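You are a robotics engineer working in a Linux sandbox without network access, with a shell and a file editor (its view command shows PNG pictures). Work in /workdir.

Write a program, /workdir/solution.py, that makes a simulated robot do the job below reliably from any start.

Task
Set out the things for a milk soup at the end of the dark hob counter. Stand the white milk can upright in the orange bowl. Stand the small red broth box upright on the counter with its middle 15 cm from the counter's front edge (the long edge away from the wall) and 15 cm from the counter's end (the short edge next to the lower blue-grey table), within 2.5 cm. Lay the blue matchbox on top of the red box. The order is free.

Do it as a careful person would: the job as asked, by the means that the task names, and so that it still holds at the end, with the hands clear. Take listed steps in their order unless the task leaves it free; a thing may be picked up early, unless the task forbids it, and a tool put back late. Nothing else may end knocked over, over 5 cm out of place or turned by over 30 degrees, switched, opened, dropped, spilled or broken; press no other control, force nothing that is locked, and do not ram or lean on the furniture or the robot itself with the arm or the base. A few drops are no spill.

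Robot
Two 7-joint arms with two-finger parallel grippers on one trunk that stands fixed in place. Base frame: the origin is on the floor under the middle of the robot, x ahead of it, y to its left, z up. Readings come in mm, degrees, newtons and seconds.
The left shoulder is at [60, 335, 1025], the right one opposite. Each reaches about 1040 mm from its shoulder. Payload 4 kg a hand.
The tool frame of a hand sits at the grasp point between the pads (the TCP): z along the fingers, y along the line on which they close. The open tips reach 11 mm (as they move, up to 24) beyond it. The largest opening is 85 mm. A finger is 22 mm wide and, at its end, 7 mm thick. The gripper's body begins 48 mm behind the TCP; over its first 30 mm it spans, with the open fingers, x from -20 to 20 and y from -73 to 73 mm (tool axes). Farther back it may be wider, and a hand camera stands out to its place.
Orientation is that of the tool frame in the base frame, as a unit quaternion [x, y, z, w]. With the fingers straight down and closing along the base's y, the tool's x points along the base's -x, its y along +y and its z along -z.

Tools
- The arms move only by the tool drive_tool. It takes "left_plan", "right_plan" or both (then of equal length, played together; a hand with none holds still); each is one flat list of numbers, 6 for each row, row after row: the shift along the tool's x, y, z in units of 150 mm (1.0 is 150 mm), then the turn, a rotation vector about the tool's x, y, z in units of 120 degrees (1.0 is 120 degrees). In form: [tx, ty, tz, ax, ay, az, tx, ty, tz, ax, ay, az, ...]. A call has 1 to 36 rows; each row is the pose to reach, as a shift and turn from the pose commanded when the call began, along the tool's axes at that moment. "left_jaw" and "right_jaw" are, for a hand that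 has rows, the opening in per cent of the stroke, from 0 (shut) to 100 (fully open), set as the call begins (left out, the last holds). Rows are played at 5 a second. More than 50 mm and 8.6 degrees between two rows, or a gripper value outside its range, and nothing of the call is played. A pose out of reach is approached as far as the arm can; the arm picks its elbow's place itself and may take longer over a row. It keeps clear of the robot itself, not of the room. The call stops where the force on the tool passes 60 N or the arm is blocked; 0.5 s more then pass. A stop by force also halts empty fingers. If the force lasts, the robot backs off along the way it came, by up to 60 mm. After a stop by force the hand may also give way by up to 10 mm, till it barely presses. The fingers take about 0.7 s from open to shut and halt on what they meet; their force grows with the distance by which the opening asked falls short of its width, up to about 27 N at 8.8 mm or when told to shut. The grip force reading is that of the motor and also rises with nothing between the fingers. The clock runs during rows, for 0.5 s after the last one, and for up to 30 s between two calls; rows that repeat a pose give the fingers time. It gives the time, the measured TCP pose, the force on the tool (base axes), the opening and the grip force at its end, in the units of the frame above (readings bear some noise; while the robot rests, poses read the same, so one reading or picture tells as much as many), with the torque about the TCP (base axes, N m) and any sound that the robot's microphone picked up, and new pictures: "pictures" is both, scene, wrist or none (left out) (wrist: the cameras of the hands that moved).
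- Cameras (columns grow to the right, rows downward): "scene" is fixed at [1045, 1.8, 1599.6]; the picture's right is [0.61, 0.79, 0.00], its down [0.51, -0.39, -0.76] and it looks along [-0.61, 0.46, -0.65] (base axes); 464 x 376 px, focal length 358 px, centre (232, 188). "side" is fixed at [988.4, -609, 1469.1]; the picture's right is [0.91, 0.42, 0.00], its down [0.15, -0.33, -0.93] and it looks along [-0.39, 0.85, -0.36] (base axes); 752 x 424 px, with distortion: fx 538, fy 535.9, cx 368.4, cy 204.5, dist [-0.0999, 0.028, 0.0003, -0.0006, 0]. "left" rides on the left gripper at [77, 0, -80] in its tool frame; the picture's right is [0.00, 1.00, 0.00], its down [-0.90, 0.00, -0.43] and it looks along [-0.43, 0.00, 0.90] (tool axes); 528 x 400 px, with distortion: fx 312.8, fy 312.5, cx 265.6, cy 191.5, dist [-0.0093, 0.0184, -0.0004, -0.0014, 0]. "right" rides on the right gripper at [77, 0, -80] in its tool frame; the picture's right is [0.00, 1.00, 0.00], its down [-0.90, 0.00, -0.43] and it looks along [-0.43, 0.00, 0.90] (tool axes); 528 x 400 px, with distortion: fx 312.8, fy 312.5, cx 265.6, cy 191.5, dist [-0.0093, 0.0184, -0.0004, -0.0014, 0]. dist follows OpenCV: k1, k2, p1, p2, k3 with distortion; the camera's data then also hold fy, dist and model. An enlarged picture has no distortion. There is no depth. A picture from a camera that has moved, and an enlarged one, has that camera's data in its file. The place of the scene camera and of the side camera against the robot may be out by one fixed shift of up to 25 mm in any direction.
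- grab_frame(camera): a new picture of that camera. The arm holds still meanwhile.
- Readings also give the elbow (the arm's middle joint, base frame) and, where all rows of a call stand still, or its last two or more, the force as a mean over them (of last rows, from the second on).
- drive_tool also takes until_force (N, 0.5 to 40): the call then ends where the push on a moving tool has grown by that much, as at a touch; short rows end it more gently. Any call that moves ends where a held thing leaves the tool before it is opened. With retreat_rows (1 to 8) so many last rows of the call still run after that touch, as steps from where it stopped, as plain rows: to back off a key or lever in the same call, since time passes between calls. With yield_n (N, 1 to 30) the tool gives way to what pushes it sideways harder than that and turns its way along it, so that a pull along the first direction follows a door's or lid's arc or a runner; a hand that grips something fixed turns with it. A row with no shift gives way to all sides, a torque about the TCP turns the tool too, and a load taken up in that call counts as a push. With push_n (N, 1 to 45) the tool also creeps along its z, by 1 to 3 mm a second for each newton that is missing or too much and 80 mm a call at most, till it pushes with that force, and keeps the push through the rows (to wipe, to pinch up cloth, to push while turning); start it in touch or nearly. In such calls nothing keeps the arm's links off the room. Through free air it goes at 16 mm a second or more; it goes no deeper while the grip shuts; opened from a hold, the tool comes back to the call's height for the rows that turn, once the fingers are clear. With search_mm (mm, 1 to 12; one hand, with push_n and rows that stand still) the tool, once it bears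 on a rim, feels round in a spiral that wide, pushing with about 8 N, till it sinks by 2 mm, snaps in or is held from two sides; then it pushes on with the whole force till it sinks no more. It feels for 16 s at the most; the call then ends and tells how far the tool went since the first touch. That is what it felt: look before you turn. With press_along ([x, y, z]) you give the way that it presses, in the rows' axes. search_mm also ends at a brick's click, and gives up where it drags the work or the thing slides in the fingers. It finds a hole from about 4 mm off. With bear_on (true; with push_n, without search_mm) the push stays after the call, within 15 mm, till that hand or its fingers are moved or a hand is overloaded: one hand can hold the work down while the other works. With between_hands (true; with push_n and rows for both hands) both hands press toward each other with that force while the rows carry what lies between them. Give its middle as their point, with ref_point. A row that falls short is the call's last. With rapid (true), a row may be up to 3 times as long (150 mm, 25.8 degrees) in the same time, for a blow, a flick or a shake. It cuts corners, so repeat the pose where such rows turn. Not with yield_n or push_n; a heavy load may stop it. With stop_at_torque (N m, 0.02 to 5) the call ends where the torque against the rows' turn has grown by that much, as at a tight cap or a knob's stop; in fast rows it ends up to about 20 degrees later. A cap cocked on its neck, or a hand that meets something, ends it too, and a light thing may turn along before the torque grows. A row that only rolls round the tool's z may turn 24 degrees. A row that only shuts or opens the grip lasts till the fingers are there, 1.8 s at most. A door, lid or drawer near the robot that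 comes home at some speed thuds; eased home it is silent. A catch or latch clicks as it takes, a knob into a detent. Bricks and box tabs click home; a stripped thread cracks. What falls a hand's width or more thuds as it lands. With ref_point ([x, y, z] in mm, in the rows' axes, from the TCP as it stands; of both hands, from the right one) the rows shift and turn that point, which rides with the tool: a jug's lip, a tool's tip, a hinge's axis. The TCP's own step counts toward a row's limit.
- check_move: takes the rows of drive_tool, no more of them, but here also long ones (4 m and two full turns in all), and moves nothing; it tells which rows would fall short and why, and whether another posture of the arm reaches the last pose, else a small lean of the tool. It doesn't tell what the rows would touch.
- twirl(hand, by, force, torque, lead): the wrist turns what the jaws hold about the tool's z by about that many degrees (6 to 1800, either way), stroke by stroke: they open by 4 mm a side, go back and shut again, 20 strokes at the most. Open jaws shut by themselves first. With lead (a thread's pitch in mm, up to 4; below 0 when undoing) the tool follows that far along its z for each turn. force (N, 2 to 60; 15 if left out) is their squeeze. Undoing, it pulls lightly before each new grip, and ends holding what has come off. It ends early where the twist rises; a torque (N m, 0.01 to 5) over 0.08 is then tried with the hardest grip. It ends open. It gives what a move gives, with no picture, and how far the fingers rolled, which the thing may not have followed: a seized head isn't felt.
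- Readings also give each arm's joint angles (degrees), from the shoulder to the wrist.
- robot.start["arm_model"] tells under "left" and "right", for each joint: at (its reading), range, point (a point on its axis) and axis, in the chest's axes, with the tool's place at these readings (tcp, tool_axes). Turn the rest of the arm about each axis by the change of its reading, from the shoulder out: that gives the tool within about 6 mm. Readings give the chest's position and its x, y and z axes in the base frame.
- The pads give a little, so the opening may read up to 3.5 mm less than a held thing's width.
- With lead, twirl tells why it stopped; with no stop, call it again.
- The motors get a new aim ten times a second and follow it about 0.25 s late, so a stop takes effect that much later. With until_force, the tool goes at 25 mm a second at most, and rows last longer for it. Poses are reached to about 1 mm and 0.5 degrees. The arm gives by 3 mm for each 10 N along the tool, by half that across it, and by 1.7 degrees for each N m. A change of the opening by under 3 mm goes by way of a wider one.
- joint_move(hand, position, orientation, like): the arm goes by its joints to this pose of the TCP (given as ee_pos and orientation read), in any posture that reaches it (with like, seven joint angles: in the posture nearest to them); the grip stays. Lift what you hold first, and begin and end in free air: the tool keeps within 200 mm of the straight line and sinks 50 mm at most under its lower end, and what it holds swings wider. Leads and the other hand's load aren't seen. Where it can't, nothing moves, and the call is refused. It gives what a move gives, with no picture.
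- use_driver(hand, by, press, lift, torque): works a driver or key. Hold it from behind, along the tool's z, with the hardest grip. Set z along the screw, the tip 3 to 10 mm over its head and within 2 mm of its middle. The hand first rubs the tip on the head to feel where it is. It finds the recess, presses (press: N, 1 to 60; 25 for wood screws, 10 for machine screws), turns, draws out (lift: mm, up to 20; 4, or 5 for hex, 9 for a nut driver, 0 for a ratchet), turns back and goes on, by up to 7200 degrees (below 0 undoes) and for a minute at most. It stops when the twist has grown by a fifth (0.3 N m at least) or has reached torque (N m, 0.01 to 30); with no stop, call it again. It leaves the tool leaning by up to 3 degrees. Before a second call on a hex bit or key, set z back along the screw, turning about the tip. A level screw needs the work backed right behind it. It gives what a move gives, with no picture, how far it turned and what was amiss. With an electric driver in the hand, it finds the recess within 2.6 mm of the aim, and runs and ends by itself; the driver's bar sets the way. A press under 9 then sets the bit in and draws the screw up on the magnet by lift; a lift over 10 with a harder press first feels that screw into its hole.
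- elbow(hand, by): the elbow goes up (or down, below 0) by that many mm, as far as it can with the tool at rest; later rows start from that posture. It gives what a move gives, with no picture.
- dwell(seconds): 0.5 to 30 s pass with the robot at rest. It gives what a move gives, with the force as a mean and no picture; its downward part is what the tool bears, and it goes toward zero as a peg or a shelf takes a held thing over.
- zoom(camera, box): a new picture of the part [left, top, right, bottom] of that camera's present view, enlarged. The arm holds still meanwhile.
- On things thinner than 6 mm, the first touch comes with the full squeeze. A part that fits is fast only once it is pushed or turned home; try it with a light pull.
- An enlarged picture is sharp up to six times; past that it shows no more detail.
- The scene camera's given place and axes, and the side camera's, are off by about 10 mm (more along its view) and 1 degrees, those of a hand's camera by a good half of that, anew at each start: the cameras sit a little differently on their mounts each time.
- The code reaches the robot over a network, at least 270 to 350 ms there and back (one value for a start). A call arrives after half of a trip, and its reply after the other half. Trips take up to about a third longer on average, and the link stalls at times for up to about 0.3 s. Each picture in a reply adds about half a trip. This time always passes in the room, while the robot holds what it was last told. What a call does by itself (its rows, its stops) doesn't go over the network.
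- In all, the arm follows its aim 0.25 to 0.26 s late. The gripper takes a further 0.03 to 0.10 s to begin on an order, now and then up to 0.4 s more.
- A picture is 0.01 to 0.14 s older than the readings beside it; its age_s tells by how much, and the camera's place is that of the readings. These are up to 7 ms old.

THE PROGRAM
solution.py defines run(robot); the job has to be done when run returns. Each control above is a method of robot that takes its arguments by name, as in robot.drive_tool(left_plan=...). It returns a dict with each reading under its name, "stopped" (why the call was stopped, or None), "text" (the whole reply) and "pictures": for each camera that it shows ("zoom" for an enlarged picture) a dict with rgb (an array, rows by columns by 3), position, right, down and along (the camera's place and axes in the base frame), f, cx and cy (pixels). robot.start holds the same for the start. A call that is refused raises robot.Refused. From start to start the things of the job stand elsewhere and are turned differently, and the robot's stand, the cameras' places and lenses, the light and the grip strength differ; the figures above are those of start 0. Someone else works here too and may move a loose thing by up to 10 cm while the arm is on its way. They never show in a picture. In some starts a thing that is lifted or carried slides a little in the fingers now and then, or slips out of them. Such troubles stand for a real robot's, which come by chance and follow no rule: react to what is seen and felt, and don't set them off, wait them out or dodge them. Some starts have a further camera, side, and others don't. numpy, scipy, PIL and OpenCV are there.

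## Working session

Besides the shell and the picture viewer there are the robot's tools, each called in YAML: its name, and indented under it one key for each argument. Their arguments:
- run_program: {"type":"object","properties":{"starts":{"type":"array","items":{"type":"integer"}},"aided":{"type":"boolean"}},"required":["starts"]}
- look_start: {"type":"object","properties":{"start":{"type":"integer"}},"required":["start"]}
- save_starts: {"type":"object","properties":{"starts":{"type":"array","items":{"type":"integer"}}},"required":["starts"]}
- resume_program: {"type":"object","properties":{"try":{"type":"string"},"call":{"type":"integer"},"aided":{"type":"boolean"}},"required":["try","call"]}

Start 0 reads:
t: 0.0
left_ee_pos: [387.4, 493.0, 1147.5]
left_orientation: [0.0, 1.0, 0.0, 0.0]
left_contact_force: [0.2, -0.2, -0.5]
left_ft_torque: [0.02, 0.0, 0.0]
left_finger_gap: 85.1
left_finger_force: 0.0
left_joint angles: [0.9, 7.1, 32.6, 81.1, -3.8, 92.8, -148.7]
left_elbow: [116.9, 332.7, 1443.3]
right_ee_pos: [372.0, 52.1, 1223.6]
right_orientation: [0.0, 1.0, 0.002, 0.001]
right_contact_force: [0.2, 0.2, -0.7]
right_ft_torque: [0.01, 0.02, 0.02]
right_finger_gap: 85.3
right_finger_force: 0.1
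right_joint angles: [50.5, 30.6, -0.3, 31.8, 0.2, 117.5, 129.3]
right_elbow: [196.9, -167.7, 1383.7]
chest position: [0.1, -0.1, 1024.8]
chest axes: [[1.0, 0.0, 0.0], [0.0, 1.0, 0.0], [0.0, 0.0, 1.0]]
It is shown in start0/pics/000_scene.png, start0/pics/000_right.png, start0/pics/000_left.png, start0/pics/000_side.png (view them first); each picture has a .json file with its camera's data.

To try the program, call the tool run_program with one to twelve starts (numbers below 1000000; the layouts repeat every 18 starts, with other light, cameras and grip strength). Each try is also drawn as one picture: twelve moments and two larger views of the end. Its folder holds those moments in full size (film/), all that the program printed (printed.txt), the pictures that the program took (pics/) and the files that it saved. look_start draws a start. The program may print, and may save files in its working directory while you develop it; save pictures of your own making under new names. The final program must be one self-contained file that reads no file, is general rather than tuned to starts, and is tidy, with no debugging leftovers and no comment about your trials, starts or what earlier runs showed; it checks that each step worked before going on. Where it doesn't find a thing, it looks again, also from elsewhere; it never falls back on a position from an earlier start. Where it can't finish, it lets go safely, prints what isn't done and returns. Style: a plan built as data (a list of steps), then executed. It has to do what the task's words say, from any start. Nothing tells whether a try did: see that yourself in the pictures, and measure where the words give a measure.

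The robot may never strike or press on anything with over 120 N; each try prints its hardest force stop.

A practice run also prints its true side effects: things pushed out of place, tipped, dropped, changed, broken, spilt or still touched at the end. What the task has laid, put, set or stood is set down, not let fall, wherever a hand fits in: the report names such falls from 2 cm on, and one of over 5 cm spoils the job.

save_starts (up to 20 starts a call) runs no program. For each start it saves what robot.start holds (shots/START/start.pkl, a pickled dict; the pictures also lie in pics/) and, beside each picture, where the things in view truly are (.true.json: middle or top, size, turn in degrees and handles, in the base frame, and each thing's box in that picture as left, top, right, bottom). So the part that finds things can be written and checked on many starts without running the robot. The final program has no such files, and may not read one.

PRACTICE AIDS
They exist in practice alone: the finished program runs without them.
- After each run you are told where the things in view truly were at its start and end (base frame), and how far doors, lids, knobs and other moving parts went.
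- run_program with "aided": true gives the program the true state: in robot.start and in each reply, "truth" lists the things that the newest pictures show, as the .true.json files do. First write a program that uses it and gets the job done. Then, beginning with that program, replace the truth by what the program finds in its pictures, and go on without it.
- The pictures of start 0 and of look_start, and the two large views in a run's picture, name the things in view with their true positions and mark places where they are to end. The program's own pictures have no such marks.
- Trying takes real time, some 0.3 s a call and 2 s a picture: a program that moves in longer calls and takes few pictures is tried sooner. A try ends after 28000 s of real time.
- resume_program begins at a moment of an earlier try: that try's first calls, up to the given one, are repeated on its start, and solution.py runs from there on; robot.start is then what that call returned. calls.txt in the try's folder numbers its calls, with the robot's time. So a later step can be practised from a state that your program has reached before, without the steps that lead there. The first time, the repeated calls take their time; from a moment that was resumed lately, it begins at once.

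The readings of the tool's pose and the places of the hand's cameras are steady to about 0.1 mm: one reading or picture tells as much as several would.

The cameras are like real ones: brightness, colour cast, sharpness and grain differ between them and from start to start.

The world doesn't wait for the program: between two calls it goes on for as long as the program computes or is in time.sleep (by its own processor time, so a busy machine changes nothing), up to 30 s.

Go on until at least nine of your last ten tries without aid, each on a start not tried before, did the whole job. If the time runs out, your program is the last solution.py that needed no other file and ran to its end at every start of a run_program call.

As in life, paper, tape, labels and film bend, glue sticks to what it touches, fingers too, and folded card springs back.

```bash
cd /workdir; ls -laR . | head -60; for f in start0/pics/*.json; do echo $f; cat $f; echo; done; nproc; free -g; python3 -c "import cv2, numpy, scipy; print(cv2.__version__, numpy.__version__, scipy.__version__)"; python3 --version
```

```text
.:
total 16
drwxr-xr-x  4 agent agent 4096 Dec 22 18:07 .
drwxr-xr-x 22 root  root  4096 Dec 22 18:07 ..
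drwxr-xr-x  2 agent agent 4096 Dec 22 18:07 pics
drwxr-xr-x  3 agent agent 4096 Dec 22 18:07 start0

./pics:
total 8
drwxr-xr-x 2 agent agent 4096 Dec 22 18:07 .
drwxr-xr-x 4 agent agent 4096 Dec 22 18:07 ..

./start0:
total 12
drwxr-xr-x 3 agent agent 4096 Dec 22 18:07 .
drwxr-xr-x 4 agent agent 4096 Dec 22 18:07 ..
drwxr-xr-x 2 agent agent 4096 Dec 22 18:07 pics

./start0/pics:
total 1216
drwxr-xr-x 2 agent agent   4096 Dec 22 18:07 .
drwxr-xr-x 3 agent agent   4096 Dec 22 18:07 ..
-rw-r--r-- 1 agent agent    274 Jan  1  1970 000_left.json
-rw-r--r-- 1 agent agent 272497 Jan  1  1970 000_left.png
-rw-r--r-- 1 agent agent    271 Jan  1  1970 000_right.json
-rw-r--r-- 1 agent agent 259222 Jan  1  1970 000_right.png
-rw-r--r-- 1 agent agent    194 Jan  1  1970 000_scene.json
-rw-r--r-- 1 agent agent 282646 Jan  1  1970 000_scene.png
-rw-r--r-- 1 agent agent    274 Jan  1  1970 000_side.json
-rw-r--r-- 1 agent agent 396126 Jan  1  1970 000_side.png
start0/pics/000_left.json
{"position": [311.9, 493.0, 1227.7], "right": [-0.0018, 1.0, -0.0005], "down": [0.9024, 0.0018, 0.4308], "along": [0.4308, 0.0003, -0.9024], "f": 312.8, "cx": 265.6, "cy": 191.5, "fy": 312.5, "dist": [-0.0093, 0.0184, -0.0004, -0.0014, 0], "model": "radial", "age_s": 0.014}
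start0/pics/000_right.json
{"position": [294.7, 51.4, 1303.7], "right": [-0.0018, 1.0, 0.0026], "down": [0.9015, 0.0005, 0.4329], "along": [0.4329, 0.0031, -0.9015], "f": 312.8, "cx": 265.6, "cy": 191.5, "fy": 312.5, "dist": [-0.0093, 0.0184, -0.0004, -0.0014, 0], "model": "radial", "age_s": 0.02}
start0/pics/000_scene.json
{"position": [1045.0, 1.8, 1599.6], "right": [0.6081, 0.7938, 0.0], "down": [0.5137, -0.3935, -0.7624], "along": [-0.6052, 0.4637, -0.6471], "f": 358.0, "cx": 232.0, "cy": 188.0, "age_s": 0.033}
start0/pics/000_side.json
{"position": [988.4, -609.0, 1469.1], "right": [0.9083, 0.4184, 0.0], "down": [0.1518, -0.3295, -0.9319], "along": [-0.3899, 0.8464, -0.3627], "f": 538.0, "cx": 368.4, "cy": 204.5, "fy": 535.9, "dist": [-0.0999, 0.028, 0.0003, -0.0006, 0], "model": "radial", "age_s": 0.042}
2
               total        used        free      shared  buff/cache   available
Mem:               3           0           3           0           0           3
Swap:              0           0           0
4.12.0 2.3.5 1.16.1
Python 3.13.15
```

View /workdir/start0/pics/000_scene.png

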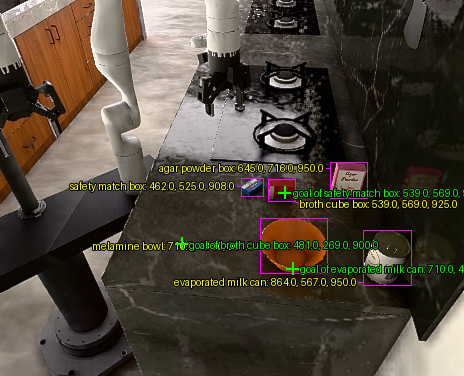

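View /workdir/start0/pics/000_right.png

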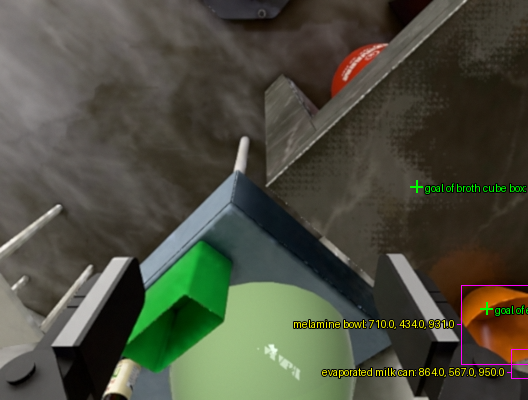

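View /workdir/start0/pics/000_left.png

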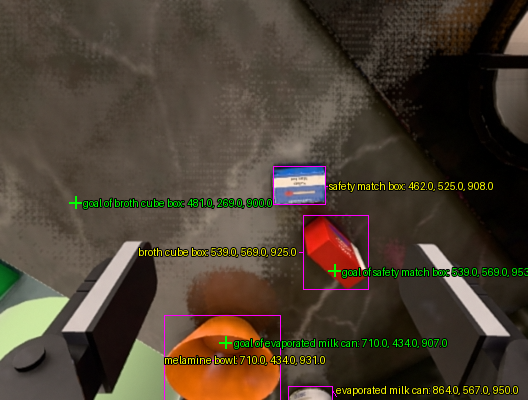

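View /workdir/start0/pics/000_side.png

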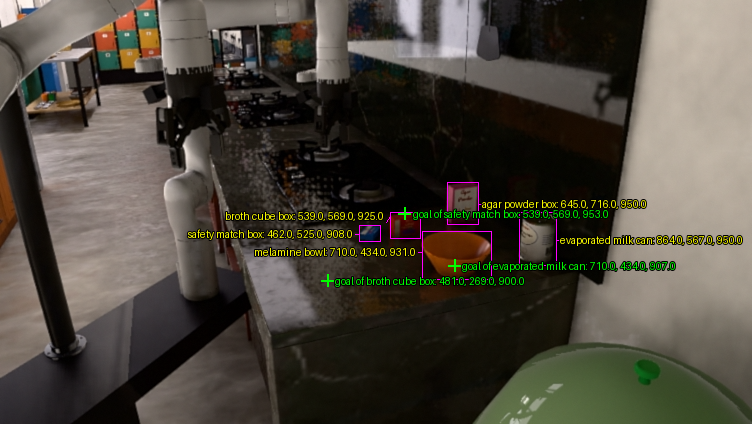

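save_starts:
  starts: [0,1,2,3,4,5,6,7,8,9,10,11,12,13,14,15,16,17]

```text
shots/0: start.pkl, pics/000_scene.true.json, pics/000_right.true.json, pics/000_left.true.json, pics/000_side.true.json
shots/1: start.pkl, pics/000_scene.true.json, pics/000_right.true.json, pics/000_left.true.json, pics/000_side.true.json
shots/2: start.pkl, pics/000_scene.true.json, pics/000_right.true.json, pics/000_left.true.json, pics/000_side.true.json
shots/3: start.pkl, pics/000_scene.true.json, pics/000_right.true.json, pics/000_left.true.json, pics/000_side.true.json
shots/4: start.pkl, pics/000_scene.true.json, pics/000_right.true.json, pics/000_left.true.json, pics/000_side.true.json
shots/5: start.pkl, pics/000_scene.true.json, pics/000_right.true.json, pics/000_left.true.json, pics/000_side.true.json
shots/6: start.pkl, pics/000_scene.true.json, pics/000_right.true.json, pics/000_left.true.json, pics/000_side.true.json
shots/7: start.pkl, pics/000_scene.true.json, pics/000_right.true.json, pics/000_left.true.json, pics/000_side.true.json
shots/8: start.pkl, pics/000_scene.true.json, pics/000_right.true.json, pics/000_left.true.json, pics/000_side.true.json
shots/9: start.pkl, pics/000_scene.true.json, pics/000_right.true.json, pics/000_left.true.json, pics/000_side.true.json
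shots/10: start.pkl, pics/000_scene.true.json, pics/000_right.true.json, pics/000_left.true.json, pics/000_side.true.json
shots/11: start.pkl, pics/000_scene.true.json, pics/000_right.true.json, pics/000_left.true.json, pics/000_side.true.json
shots/12: start.pkl, pics/000_scene.true.json, pics/000_right.true.json, pics/000_left.true.json, pics/000_side.true.json
shots/13: start.pkl, pics/000_scene.true.json, pics/000_right.true.json, pics/000_left.true.json, pics/000_side.true.json
shots/14: start.pkl, pics/000_scene.true.json, pics/000_right.true.json, pics/000_left.true.json, pics/000_side.true.json
shots/15: start.pkl, pics/000_scene.true.json, pics/000_right.true.json, pics/000_left.true.json, pics/000_side.true.json
shots/16: start.pkl, pics/000_scene.true.json, pics/000_right.true.json, pics/000_left.true.json, pics/000_side.true.json
shots/17: start.pkl, pics/000_scene.true.json, pics/000_right.true.json, pics/000_left.true.json, pics/000_side.true.json
```

```bash
cd /workdir; ls -R shots/0 shots/1; cat shots/0/pics/000_scene.true.json; echo; cat shots/0/pics/000_left.true.json; python3 - <<'E'
import pickle, pprint
s=pickle.load(open('shots/0/start.pkl','rb'))
for k,v in s.items():
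    if k=='pictures':
        for c,p in v.items():
            print(c,{a:(b if a!='rgb' else b.shape) for a,b in p.items()})
    else:
        print(k, ':', v)
E
```

```text
shots/0:
pics
start.pkl

shots/0/pics:
000_left.json
000_left.png
000_left.true.json
000_right.json
000_right.png
000_right.true.json
000_scene.json
000_scene.png
000_scene.true.json
000_side.json
000_side.png
000_side.true.json

shots/1:
pics
start.pkl

shots/1/pics:
000_left.json
000_left.png
000_left.true.json
000_right.json
000_right.png
000_right.true.json
000_scene.json
000_scene.png
000_scene.true.json
000_side.json
000_side.png
000_side.true.json
{"time_s": 0.0, "things": [{"name": "evaporated milk can", "centre": [864.0, 567.0, 950.0], "size": [74.0, 74.0, 100.0], "yaw": -55.0, "tilt": 0, "foot_top_z": [900.0, 1000.0], "box": [363, 230, 411, 285]}, {"name": "melamine bowl", "centre": [710.0, 434.0, 931.0], "size": [150.0, 143.0, 62.0], "yaw": -79.0, "tilt": 0, "foot_top_z": [900.0, 962.0], "box": [260, 218, 327, 273]}, {"name": "broth cube box", "centre": [539.0, 569.0, 925.0], "size": [70.0, 30.0, 50.0], "yaw": -135.0, "tilt": 0, "foot_top_z": [900.0, 950.0], "box": [268, 179, 295, 201]}, {"name": "hob counter end top", "top": [523.0, 424.0, 900.0], "size": [480.0, 360.0], "yaw": -135.0}, {"name": "safety match box", "centre": [462.0, 525.0, 908.0], "size": [55.0, 36.0, 16.0], "yaw": -85.0, "tilt": 0, "foot_top_z": [900.0, 916.0], "box": [241, 178, 263, 196]}, {"name": "agar powder box", "centre": [645.0, 716.0, 950.0], "size": [75.0, 30.0, 100.0], "yaw": -135.0, "tilt": 0, "foot_top_z": [900.0, 1000.0], "box": [330, 162, 367, 198]}]}
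{"time_s": 0.0, "things": [{"name": "evaporated milk can", "centre": [864.0, 567.0, 950.0], "size": [74.0, 74.0, 100.0], "yaw": -55.0, "tilt": 0, "foot_top_z": [900.0, 1000.0], "box": [288, 386, 332, 401]}, {"name": "melamine bowl", "centre": [710.0, 434.0, 931.0], "size": [150.0, 143.0, 62.0], "yaw": -79.0, "tilt": 0, "foot_top_z": [900.0, 962.0], "box": [164, 315, 280, 402]}, {"name": "broth cube box", "centre": [539.0, 569.0, 925.0], "size": [70.0, 30.0, 50.0], "yaw": -135.0, "tilt": 0, "foot_top_z": [900.0, 950.0], "box": [303, 215, 368, 289]}, {"name": "hob counter end top", "top": [523.0, 424.0, 900.0], "size": [480.0, 360.0], "yaw": -135.0}, {"name": "safety match box", "centre": [462.0, 525.0, 908.0], "size": [55.0, 36.0, 16.0], "yaw": -85.0, "tilt": 0, "foot_top_z": [900.0, 916.0], "box": [273, 166, 325, 204]}, {"name": "agar powder box", "centre": [645.0, 716.0, 950.0], "size": [75.0, 30.0, 100.0], "yaw": -135.0, "tilt": 0, "foot_top_z": [900.0, 1000.0]}]}stopped : None
text : t: 0.0
left_ee_pos: [387.4, 493.0, 1147.5]
left_orientation: [0.0, 1.0, 0.0, 0.0]
left_contact_force: [0.2, -0.2, -0.5]
left_ft_torque: [0.02, 0.0, 0.0]
left_finger_gap: 85.1
left_finger_force: 0.0
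left_joint angles: [0.9, 7.1, 32.6, 81.1, -3.8, 92.8, -148.7]
left_elbow: [116.9, 332.7, 1443.3]
right_ee_pos: [372.0, 52.1, 1223.6]
right_orientation: [0.0, 1.0, 0.002, 0.001]
right_contact_force: [0.2, 0.2, -0.7]
right_ft_torque: [0.01, 0.02, 0.02]
right_finger_gap: 85.3
right_finger_force: 0.1
right_joint angles: [50.5, 30.6, -0.3, 31.8, 0.2, 117.5, 129.3]
right_elbow: [196.9, -167.7, 1383.7]
chest position: [0.1, -0.1, 1024.8]
chest axes: [[1.0, 0.0, 0.0], [0.0, 1.0, 0.0], [0.0, 0.0, 1.0]]
t : 0.0
left_ee_pos : [387.4, 493.0, 1147.5]
left_orientation : [0.0, 1.0, 0.0, 0.0]
left_contact_force : [0.2, -0.2, -0.5]
left_ft_torque : [0.02, 0.0, 0.0]
left_finger_gap : 85.1
left_finger_force : 0.0
left_joint angles : [0.9, 7.1, 32.6, 81.1, -3.8, 92.8, -148.7]
left_elbow : [116.9, 332.7, 1443.3]
right_ee_pos : [372.0, 52.1, 1223.6]
right_orientation : [0.0, 1.0, 0.002, 0.001]
right_contact_force : [0.2, 0.2, -0.7]
right_ft_torque : [0.01, 0.02, 0.02]
right_finger_gap : 85.3
right_finger_force : 0.1
right_joint angles : [50.5, 30.6, -0.3, 31.8, 0.2, 117.5, 129.3]
right_elbow : [196.9, -167.7, 1383.7]
chest position : [0.1, -0.1, 1024.8]
chest axes : [[1.0, 0.0, 0.0], [0.0, 1.0, 0.0], [0.0, 0.0, 1.0]]
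scene {'position': array([1045. ,    1.8, 1599.6]), 'right': array([0.6081, 0.7938, 0.    ]), 'down': array([ 0.5137, -0.3935, -0.7624]), 'along': array([-0.6052,  0.4637, -0.6471]), 'f': 358.0, 'cx': 232.0, 'cy': 188.0, 'age_s': 0.033, 'rgb': (376, 464, 3)}
right {'position': array([ 294.7,   51.4, 1303.7]), 'right': array([-0.0018,  1.    ,  0.0026]), 'down': array([9.015e-01, 5.000e-04, 4.329e-01]), 'along': array([ 0.4329,  0.0031, -0.9015]), 'f': 312.8, 'cx': 265.6, 'cy': 191.5, 'fy': 312.5, 'dist': array([-0.0093,  0.0184, -0.0004, -0.0014,  0.    ]), 'model': 'radial', 'age_s': 0.02, 'rgb': (400, 528, 3)}
left {'position': array([ 311.9,  493. , 1227.7]), 'right': array([-1.8e-03,  1.0e+00, -5.0e-04]), 'down': array([0.9024, 0.0018, 0.4308]), 'along': array([ 4.308e-01,  3.000e-04, -9.024e-01]), 'f': 312.8, 'cx': 265.6, 'cy': 191.5, 'fy': 312.5, 'dist': array([-0.0093,  0.0184, -0.0004, -0.0014,  0.    ]), 'model': 'radial', 'age_s': 0.014, 'rgb': (400, 528, 3)}
side {'position': array([ 988.4, -609. , 1469.1]), 'right': array([0.9083, 0.4184, 0.    ]), 'down': array([ 0.1518, -0.3295, -0.9319]), 'along': array([-0.3899,  0.8464, -0.3627]), 'f': 538.0, 'cx': 368.4, 'cy': 204.5, 'fy': 535.9, 'dist': array([-0.0999,  0.028 ,  0.0003, -0.0006,  0.    ]), 'model': 'radial', 'age_s': 0.042, 'rgb': (424, 752, 3)}
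arm_model : {'left': {'at': [0.92, 7.13, 32.63, 81.14, -3.84, 92.84, -148.68], 'range': [[-175.0, 175.0], [-126.0, 126.0], [-175.0, 175.0], [2.0, 145.0], [-175.0, 175.0], [-117.0, 117.0], [-175.0, 175.0]], 'point': [[60.0, 330.0, -128.4], [60.1, 335.4, 0.0], [86.3, 341.3, 208.8], [115.8, 335.5, 417.1], [296.9, 438.3, 427.0], [387.4, 493.1, 432.2], [387.5, 492.9, 264.7]], 'axis': [[0.0, 0.0, -1.0], [0.0161, 0.9999, 0.0], [0.1242, -0.002, 0.9923], [-0.5214, 0.8507, 0.067], [0.8533, 0.5191, 0.0495], [-0.5197, 0.8543, 0.0], [0.0, 0.0, -1.0]], 'slides': [False, False, False, False, False, False, False], 'tcp': [387.5, 492.9, 122.7], 'tool_axes': [[-1.0, 0.0, 0.0], [0.0, 1.0, 0.0], [0.0, 0.0, -1.0]]}, 'right': {'at': [50.49, 30.56, -0.33, 31.77, 0.19, 117.46, 129.31], 'range': [[-175.0, 175.0], [-126.0, 126.0], [-175.0, 175.0], [2.0, 145.0], [-175.0, 175.0], [-117.0, 117.0], [-175.0, 175.0]], 'point': [[60.0, -330.0, -128.4], [64.1, -333.4, 0.0], [137.1, -255.0, 181.2], [200.2, -168.4, 362.3], [312.3, -21.6, 459.2], [371.6, 51.1, 508.3], [371.8, 51.7, 340.9]], 'axis': [[0.0, 0.0, 1.0], [-0.7715, 0.6363, 0.0], [-0.3235, -0.3922, -0.8611], [-0.7746, 0.6324, 0.003], [-0.5611, -0.6852, -0.4644], [-0.7737, 0.6336, 0.0001], [-0.0023, -0.0029, 1.0]], 'slides': [False, False, False, False, False, False, False], 'tcp': [372.1, 52.1, 198.9], 'tool_axes': [[-1.0, 0.0, -0.0023], [0.0, 1.0, 0.0029], [0.0023, 0.0029, -1.0]]}}
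```

```bash
cd /workdir; cat > /tmp/ov.py <<'E'
import pickle, json, numpy as np, cv2,glob
for i in range(18):
    s=pickle.load(open(f'shots/{i}/start.pkl','rb'))
    th={}
    for f in glob.glob(f'shots/{i}/pics/*.true.json'):
        for t in json.load(open(f))['things']: th[t['name']]=t
    print('==',i,list(s['pictures']), 'L',s['left_ee_pos'],s['left_orientation'],'R',s['right_ee_pos'], 'chest', s['chest position'], 'scene',s['pictures']['scene']['position'], s['pictures']['scene']['rgb'].shape, s['pictures']['left']['rgb'].shape, s['pictures']['left']['f'])
    for n,t in sorted(th.items()):
        print('   ',n,t.get('centre',t.get('top')),t['size'],t['yaw'],t.get('tilt'))
def tile(cam,ids,cols,name,sc=1):
    ims=[]
    for i in ids:
        s=pickle.load(open(f'shots/{i}/start.pkl','rb'))
        if cam not in s['pictures']: continue
        im=s['pictures'][cam]['rgb'][:,:,::-1].copy()
        cv2.putText(im,str(i),(5,20),0,0.7,(0,255,255),2)
        ims.append(im)
    h=max(i.shape[0] for i in ims);w=max(i.shape[1] for i in ims)
    rows=(len(ims)+cols-1)//cols
    o=np.zeros((rows*h,cols*w,3),np.uint8)
    for k,im in enumerate(ims):
        o[k//cols*h:k//cols*h+im.shape[0],k%cols*w:k%cols*w+im.shape[1]]=im
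    cv2.imwrite(name,o)
tile('scene',range(9),3,'/tmp/sc_a.png');tile('scene',range(9,18),3,'/tmp/sc_b.png')
tile('left',range(9),3,'/tmp/l_a.png');tile('left',range(9,18),3,'/tmp/l_b.png')
tile('right',range(9),3,'/tmp/r_a.png');tile('right',range(9,18),3,'/tmp/r_b.png')
E
python3 /tmp/ov.py
```

```text
== 0 ['scene', 'right', 'left', 'side'] L [387.4, 493.0, 1147.5] [0.0, 1.0, 0.0, 0.0] R [372.0, 52.1, 1223.6] chest [0.1, -0.1, 1024.8] scene [1045.     1.8 1599.6] (376, 464, 3) (400, 528, 3) 312.8
    agar powder box [645.0, 716.0, 950.0] [75.0, 30.0, 100.0] -135.0 0
    broth cube box [539.0, 569.0, 925.0] [70.0, 30.0, 50.0] -135.0 0
    evaporated milk can [864.0, 567.0, 950.0] [74.0, 74.0, 100.0] -55.0 0
    hob counter end top [523.0, 424.0, 900.0] [480.0, 360.0] -135.0 None
    melamine bowl [710.0, 434.0, 931.0] [150.0, 143.0, 62.0] -79.0 0
    safety match box [462.0, 525.0, 908.0] [55.0, 36.0, 16.0] -85.0 0
== 1 ['scene', 'right', 'left', 'side'] L [414.6, 198.9, 1147.9] [0.0, 1.0, -0.001, 0.001] R [309.2, -573.7, 1147.5] chest [0.0, 0.2, 1024.6] scene [ 866.   467.3 1633.7] (376, 464, 3) (400, 528, 3) 312.8
    broth cube box [744.0, 89.0, 925.0] [70.0, 30.0, 50.0] -180.0 0
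    evaporated milk can [723.0, -200.0, 950.0] [74.0, 74.0, 100.0] 150.0 0Traceback (most recent call last):
  File "/tmp/ov.py", line 9, in <module>
    print('   ',n,t.get('centre',t.get('top')),t['size'],t['yaw'],t.get('tilt'))
                                               ~^^^^^^^^
KeyError: 'size'
```

View /tmp/sc_a.png

```text
The path /tmp/sc_a.png does not exist. Please provide a valid path.
```

View /tmp/sc_b.png

```text
The path /tmp/sc_b.png does not exist. Please provide a valid path.
```

```bash
cd /workdir; sed -i "s/print('   ',n,t.get('centre',t.get('top')),t\['size'\],t\['yaw'\],t.get('tilt'))/print('   ',n,t.get('centre',t.get('top')),t.get('size'),t.get('yaw'),t.get('tilt')) if 'size' in t else print('   ',t)/" /tmp/ov.py; python3 /tmp/ov.py
```

```text
== 0 ['scene', 'right', 'left', 'side'] L [387.4, 493.0, 1147.5] [0.0, 1.0, 0.0, 0.0] R [372.0, 52.1, 1223.6] chest [0.1, -0.1, 1024.8] scene [1045.     1.8 1599.6] (376, 464, 3) (400, 528, 3) 312.8
    agar powder box [645.0, 716.0, 950.0] [75.0, 30.0, 100.0] -135.0 0
    broth cube box [539.0, 569.0, 925.0] [70.0, 30.0, 50.0] -135.0 0
    evaporated milk can [864.0, 567.0, 950.0] [74.0, 74.0, 100.0] -55.0 0
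    hob counter end top [523.0, 424.0, 900.0] [480.0, 360.0] -135.0 None
    melamine bowl [710.0, 434.0, 931.0] [150.0, 143.0, 62.0] -79.0 0
    safety match box [462.0, 525.0, 908.0] [55.0, 36.0, 16.0] -85.0 0
== 1 ['scene', 'right', 'left', 'side'] L [414.6, 198.9, 1147.9] [0.0, 1.0, -0.001, 0.001] R [309.2, -573.7, 1147.5] chest [0.0, 0.2, 1024.6] scene [ 866.   467.3 1633.7] (376, 464, 3) (400, 528, 3) 312.8
    broth cube box [744.0, 89.0, 925.0] [70.0, 30.0, 50.0] -180.0 0
    evaporated milk can [723.0, -200.0, 950.0] [74.0, 74.0, 100.0] 150.0 0
    {'name': 'far hob right knob', 'centre': [570.0, 542.0, 917.0], 'handles': [[570.0, 542.0, 926.0]], 'moves': 'turns', 'axis': [0.0, 0.0, -1.0], 'pivot': [570.0, 542.0, 908.0], 'now': 0.0, 'shut_open': [0.0, 160.0], 'box': [533, 246, 544, 271]}
    hob counter end top [620.0, -20.0, 900.0] [480.0, 360.0] -180.0 None
    melamine bowl [855.0, -43.0, 931.0] [150.0, 143.0, 62.0] 102.0 0
    safety match box [626.0, 109.0, 908.0] [55.0, 36.0, 16.0] -71.0 0
    utensil caddy [430.0, -620.0, 790.0] [100.0, 220.0, 170.0] -180.0 0
== 2 ['scene', 'right', 'left', 'side'] L [408.4, 211.2, 1147.5] [0.0, 1.0, 0.0, 0.0] R [362.0, -102.0, 1147.5] chest [0.1, 0.1, 1024.9] scene [ 824.5 -944.4 1669.5] (376, 464, 3) (400, 528, 3) 312.8
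    broth cube box [616.0, 123.0, 925.0] [70.0, 30.0, 50.0] -180.0 0
    evaporated milk can [913.0, -34.0, 950.0] [74.0, 74.0, 100.0] -41.0 0
    hob counter end top [670.0, 30.0, 900.0] [480.0, 360.0] -180.0 None
    melamine bowl [713.0, -65.0, 931.0] [150.0, 143.0, 62.0] -2.0 0
    safety match box [518.0, 103.0, 908.0] [55.0, 36.0, 16.0] 120.0 0
== 3 ['scene', 'right', 'left', 'side'] L [356.2, 120.9, 1147.5] [0.001, 1.0, 0.0, 0.0] R [338.2, -165.1, 1214.6] chest [0.1, -0.1, 1024.7] scene [ 694.9 -787.8 1487.2] (376, 464, 3) (400, 528, 3) 312.8
    broth cube box [684.0, 31.0, 925.0] [70.0, 30.0, 50.0] 180.0 0
    evaporated milk can [928.0, -210.0, 950.0] [74.0, 74.0, 100.0] -100.0 0
    hob counter end top [620.0, -70.0, 900.0] [480.0, 360.0] 180.0 None
    melamine bowl [705.0, -219.0, 931.0] [150.0, 143.0, 62.0] 43.0 0
    safety match box [516.0, 60.0, 908.0] [55.0, 36.0, 16.0] 126.0 0
== 4 ['scene', 'right', 'left', 'side'] L [301.7, 224.2, 1235.7] [0.001, 1.0, 0.0, 0.001] R [369.4, -71.1, 1147.6] chest [0.0, 0.2, 1024.7] scene [ 541.   733.6 1491.4] (376, 464, 3) (400, 528, 3) 312.8
    broth cube box [541.0, 214.0, 925.0] [70.0, 30.0, 50.0] 180.0 0
    evaporated milk can [860.0, 89.0, 950.0] [74.0, 74.0, 100.0] 43.0 0
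    hob counter end top [620.0, 30.0, 900.0] [480.0, 360.0] 180.0 None
    melamine bowl [673.0, 23.0, 931.0] [150.0, 143.0, 62.0] -44.0 0
    safety match box [430.0, 235.0, 908.0] [55.0, 36.0, 16.0] 180.0 0
== 5 ['scene', 'right', 'left', 'side'] L [343.3, 153.8, 1198.3] [0.0, 1.0, 0.0, 0.0] R [362.3, -100.8, 1147.6] chest [0.1, 0.1, 1024.8] scene [ 600.8  603.9 1600.8] (376, 464, 3) (400, 528, 3) 312.8
    broth cube box [678.0, 165.0, 925.0] [70.0, 30.0, 50.0] -180.0 0
    evaporated milk can [916.0, -47.0, 950.0] [74.0, 74.0, 100.0] 112.0 0
    hob counter end top [670.0, -20.0, 900.0] [480.0, 360.0] -180.0 None
    melamine bowl [547.0, 46.0, 931.0] [150.0, 143.0, 62.0] 102.0 0
    safety match box [480.0, 165.0, 908.0] [55.0, 36.0, 16.0] -180.0 0
== 6 ['scene', 'right', 'left', 'side'] L [417.4, 193.0, 1147.8] [0.001, 1.0, -0.001, 0.0] R [363.0, -99.4, 1186.3] chest [0.0, 0.1, 1024.8] scene [ 695.7 -555.8 1664.1] (376, 464, 3) (400, 528, 3) 312.8
    broth cube box [637.0, 128.0, 925.0] [70.0, 30.0, 50.0] 180.0 0
    evaporated milk can [911.0, -61.0, 950.0] [74.0, 74.0, 100.0] 8.0 0
    hob counter end top [670.0, -20.0, 900.0] [480.0, 360.0] 180.0 None
    melamine bowl [757.0, -63.0, 931.0] [150.0, 143.0, 62.0] 11.0 0
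    safety match box [520.0, 113.0, 908.0] [55.0, 36.0, 16.0] -78.0 0
== 7 ['scene', 'right', 'left', 'side'] L [354.1, 127.6, 1219.8] [0.0, 1.0, 0.0, 0.0] R [431.2, -160.1, 1147.8] chest [-0.1, 0.2, 1024.8] scene [ 835.3  435.5 1721.1] (376, 464, 3) (400, 528, 3) 312.8
    broth cube box [574.0, 52.0, 925.0] [70.0, 30.0, 50.0] 180.0 0
    evaporated milk can [895.0, -164.0, 950.0] [74.0, 74.0, 100.0] -127.0 0
    hob counter end top [670.0, -20.0, 900.0] [480.0, 360.0] 180.0 None
    melamine bowl [684.0, -87.0, 931.0] [150.0, 143.0, 62.0] 69.0 0
    safety match box [489.0, 55.0, 908.0] [55.0, 36.0, 16.0] 94.0 0
== 8 ['scene', 'right', 'left', 'side'] L [337.5, 165.9, 1218.3] [0.0, 1.0, 0.0, 0.0] R [336.7, -167.7, 1223.4] chest [0.1, 0.0, 1024.8] scene [ 775.5 -709.3 1553. ] (376, 464, 3) (400, 528, 3) 312.8
    broth cube box [677.0, 74.0, 925.0] [70.0, 30.0, 50.0] 180.0 0
    evaporated milk can [784.0, -198.0, 950.0] [74.0, 74.0, 100.0] -153.0 0
    hob counter end top [670.0, -20.0, 900.0] [480.0, 360.0] 180.0 None
    melamine bowl [681.0, -50.0, 931.0] [150.0, 143.0, 62.0] 180.0 0
    safety match box [458.0, 93.0, 908.0] [55.0, 36.0, 16.0] -170.0 0
== 9 ['scene', 'right', 'left', 'side'] L [391.6, 241.0, 1147.4] [0.0, 1.0, 0.0, 0.0] R [351.9, -133.3, 1224.5] chest [0.0, 0.1, 1024.7] scene [ 926.5 -614.7 1494.7] (376, 464, 3) (400, 528, 3) 312.8
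    broth cube box [572.0, 149.0, 925.0] [70.0, 30.0, 50.0] 180.0 0
    evaporated milk can [887.0, 18.0, 950.0] [74.0, 74.0, 100.0] -28.0 0
    {'name': 'far hob right knob', 'centre': [620.0, 541.0, 917.0], 'handles': [[620.0, 541.0, 926.0]], 'moves': 'turns', 'axis': [0.0, 0.0, -1.0], 'pivot': [620.0, 541.0, 908.0], 'now': 0.0, 'shut_open': [0.0, 160.0], 'box': [476, 289, 511, 325]}
    hob counter end top [670.0, -20.0, 900.0] [480.0, 360.0] 180.0 None
    melamine bowl [725.0, -148.0, 931.0] [150.0, 143.0, 62.0] -15.0 0
    safety match box [455.0, 145.0, 908.0] [55.0, 36.0, 16.0] 64.0 0
== 10 ['scene', 'right', 'left', 'side'] L [413.5, 201.1, 1147.9] [0.0, 1.0, 0.0, 0.001] R [352.0, -132.5, 1224.3] chest [-0.3, 0.0, 1024.8] scene [ 873.9  545.4 1642.7] (376, 464, 3) (400, 528, 3) 312.8
    broth cube box [749.0, 141.0, 925.0] [70.0, 30.0, 50.0] 180.0 0
    evaporated milk can [947.0, -110.0, 950.0] [74.0, 74.0, 100.0] -100.0 0
    hob counter end top [670.0, 30.0, 900.0] [480.0, 360.0] 180.0 None
    melamine bowl [738.0, -88.0, 931.0] [150.0, 143.0, 62.0] -6.0 0
    safety match box [559.0, 159.0, 908.0] [55.0, 36.0, 16.0] 142.0 0
== 11 ['scene', 'right', 'left', 'side'] L [353.5, 128.8, 1221.0] [0.0, 1.0, 0.0, 0.0] R [415.0, -198.2, 1147.9] chest [0.1, 0.1, 1024.8] scene [ 749.7  465.2 1666. ] (376, 464, 3) (400, 528, 3) 312.8
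    broth cube box [548.0, 28.0, 925.0] [70.0, 30.0, 50.0] 180.0 0
    evaporated milk can [861.0, -127.0, 950.0] [74.0, 74.0, 100.0] -3.0 0
    hob counter end top [620.0, -70.0, 900.0] [480.0, 360.0] 180.0 None
    melamine bowl [652.0, -178.0, 931.0] [150.0, 143.0, 62.0] -66.0 0
    safety match box [397.0, 8.0, 908.0] [55.0, 36.0, 16.0] 159.0 0
== 12 ['scene', 'right', 'left', 'side'] L [412.8, 202.5, 1147.7] [0.0, 1.0, 0.001, 0.0] R [359.0, -113.0, 1147.5] chest [0.1, -0.0, 1024.7] scene [ 549.8 -687.7 1494. ] (376, 464, 3) (400, 528, 3) 312.8
    agar powder box [744.0, 150.0, 950.0] [75.0, 30.0, 100.0] 180.0 0
    broth cube box [591.0, 153.0, 925.0] [70.0, 30.0, 50.0] 180.0 0
    evaporated milk can [851.0, 63.0, 950.0] [74.0, 74.0, 100.0] 57.0 0
    hob counter end top [620.0, 30.0, 900.0] [480.0, 360.0] 180.0 None
    melamine bowl [694.0, -94.0, 931.0] [150.0, 143.0, 62.0] -8.0 0
    safety match box [403.0, 146.0, 908.0] [55.0, 36.0, 16.0] 137.0 0
== 13 ['scene', 'right', 'left', 'side'] L [357.2, 118.0, 1147.6] [0.0, 1.0, 0.0, 0.0] R [425.5, -174.0, 1147.6] chest [-0.2, -0.0, 1024.9] scene [ 679.6  491.4 1717.9] (376, 464, 3) (400, 528, 3) 312.8
    broth cube box [589.0, 61.0, 925.0] [70.0, 30.0, 50.0] 180.0 0
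    evaporated milk can [802.0, -195.0, 950.0] [74.0, 74.0, 100.0] -95.0 0
    hob counter end top [620.0, -20.0, 900.0] [480.0, 360.0] 180.0 None
    melamine bowl [623.0, -90.0, 931.0] [150.0, 143.0, 62.0] 87.0 0
    safety match box [498.0, 47.0, 908.0] [55.0, 36.0, 16.0] 72.0 0
== 14 ['scene', 'right', 'left', 'side'] L [336.4, 167.7, 1223.8] [0.001, 1.0, 0.0, 0.0] R [348.1, -142.5, 1220.9] chest [-0.0, 0.0, 1024.9] scene [ 725.  -897.4 1761.6] (376, 464, 3) (400, 528, 3) 312.8
    broth cube box [598.0, 174.0, 925.0] [70.0, 30.0, 50.0] 180.0 0
    evaporated milk can [865.0, -31.0, 950.0] [74.0, 74.0, 100.0] -102.0 0
    hob counter end top [620.0, 30.0, 900.0] [480.0, 360.0] 180.0 None
    melamine bowl [625.0, -54.0, 931.0] [150.0, 143.0, 62.0] -113.0 0
    safety match box [444.0, 146.0, 908.0] [55.0, 36.0, 16.0] -143.0 0
== 15 ['scene', 'right', 'left', 'side'] L [361.7, 103.4, 1147.6] [0.0, 1.0, 0.0, 0.0] R [386.0, -250.1, 1182.8] chest [0.1, -0.1, 1024.7] scene [ 850.7  342.3 1723.7] (376, 464, 3) (400, 528, 3) 312.8
    broth cube box [687.0, 62.0, 925.0] [70.0, 30.0, 50.0] -180.0 0
    evaporated milk can [848.0, -253.0, 950.0] [74.0, 74.0, 100.0] 119.0 0
    hob counter end top [620.0, -70.0, 900.0] [480.0, 360.0] -180.0 None
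    melamine bowl [624.0, -77.0, 931.0] [150.0, 143.0, 62.0] -106.0 0
    safety match box [513.0, 57.0, 908.0] [55.0, 36.0, 16.0] 28.0 0
== 16 ['scene', 'right', 'left', 'side'] L [336.9, 167.3, 1198.1] [0.001, 1.0, 0.0, 0.0] R [422.7, -180.6, 1147.7] chest [0.0, 0.2, 1024.6] scene [ 788.7 -626.5 1557.8] (376, 464, 3) (400, 528, 3) 312.8
    broth cube box [554.0, 129.0, 925.0] [70.0, 30.0, 50.0] 180.0 0
    evaporated milk can [774.0, -112.0, 950.0] [74.0, 74.0, 100.0] -38.0 0
    hob counter end top [620.0, 30.0, 900.0] [480.0, 360.0] 180.0 None
    melamine bowl [623.0, 0.0, 931.0] [150.0, 143.0, 62.0] 180.0 0
    safety match box [469.0, 152.0, 908.0] [55.0, 36.0, 16.0] 143.0 0
== 17 ['scene', 'right', 'left', 'side'] L [423.6, 178.6, 1147.6] [0.0, 1.0, 0.0, 0.0] R [396.2, -233.3, 1147.7] chest [0.0, -0.0, 1024.8] scene [ 766.3  436.7 1708.5] (376, 464, 3) (400, 528, 3) 312.8
    broth cube box [560.0, 72.0, 925.0] [70.0, 30.0, 50.0] -180.0 0
    evaporated milk can [819.0, -119.0, 950.0] [74.0, 74.0, 100.0] -15.0 0
    {'name': 'far hob right knob', 'centre': [570.0, 492.0, 917.0], 'handles': [[570.0, 492.0, 926.0]], 'moves': 'turns', 'axis': [0.0, 0.0, -1.0], 'pivot': [570.0, 492.0, 908.0], 'now': 0.0, 'shut_open': [0.0, 160.0], 'box': [499, 229, 539, 266]}
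    hob counter end top [620.0, -70.0, 900.0] [480.0, 360.0] -180.0 None
    melamine bowl [608.0, -45.0, 931.0] [150.0, 143.0, 62.0] -81.0 0
    safety match box [392.0, 45.0, 908.0] [55.0, 36.0, 16.0] -17.0 0
```

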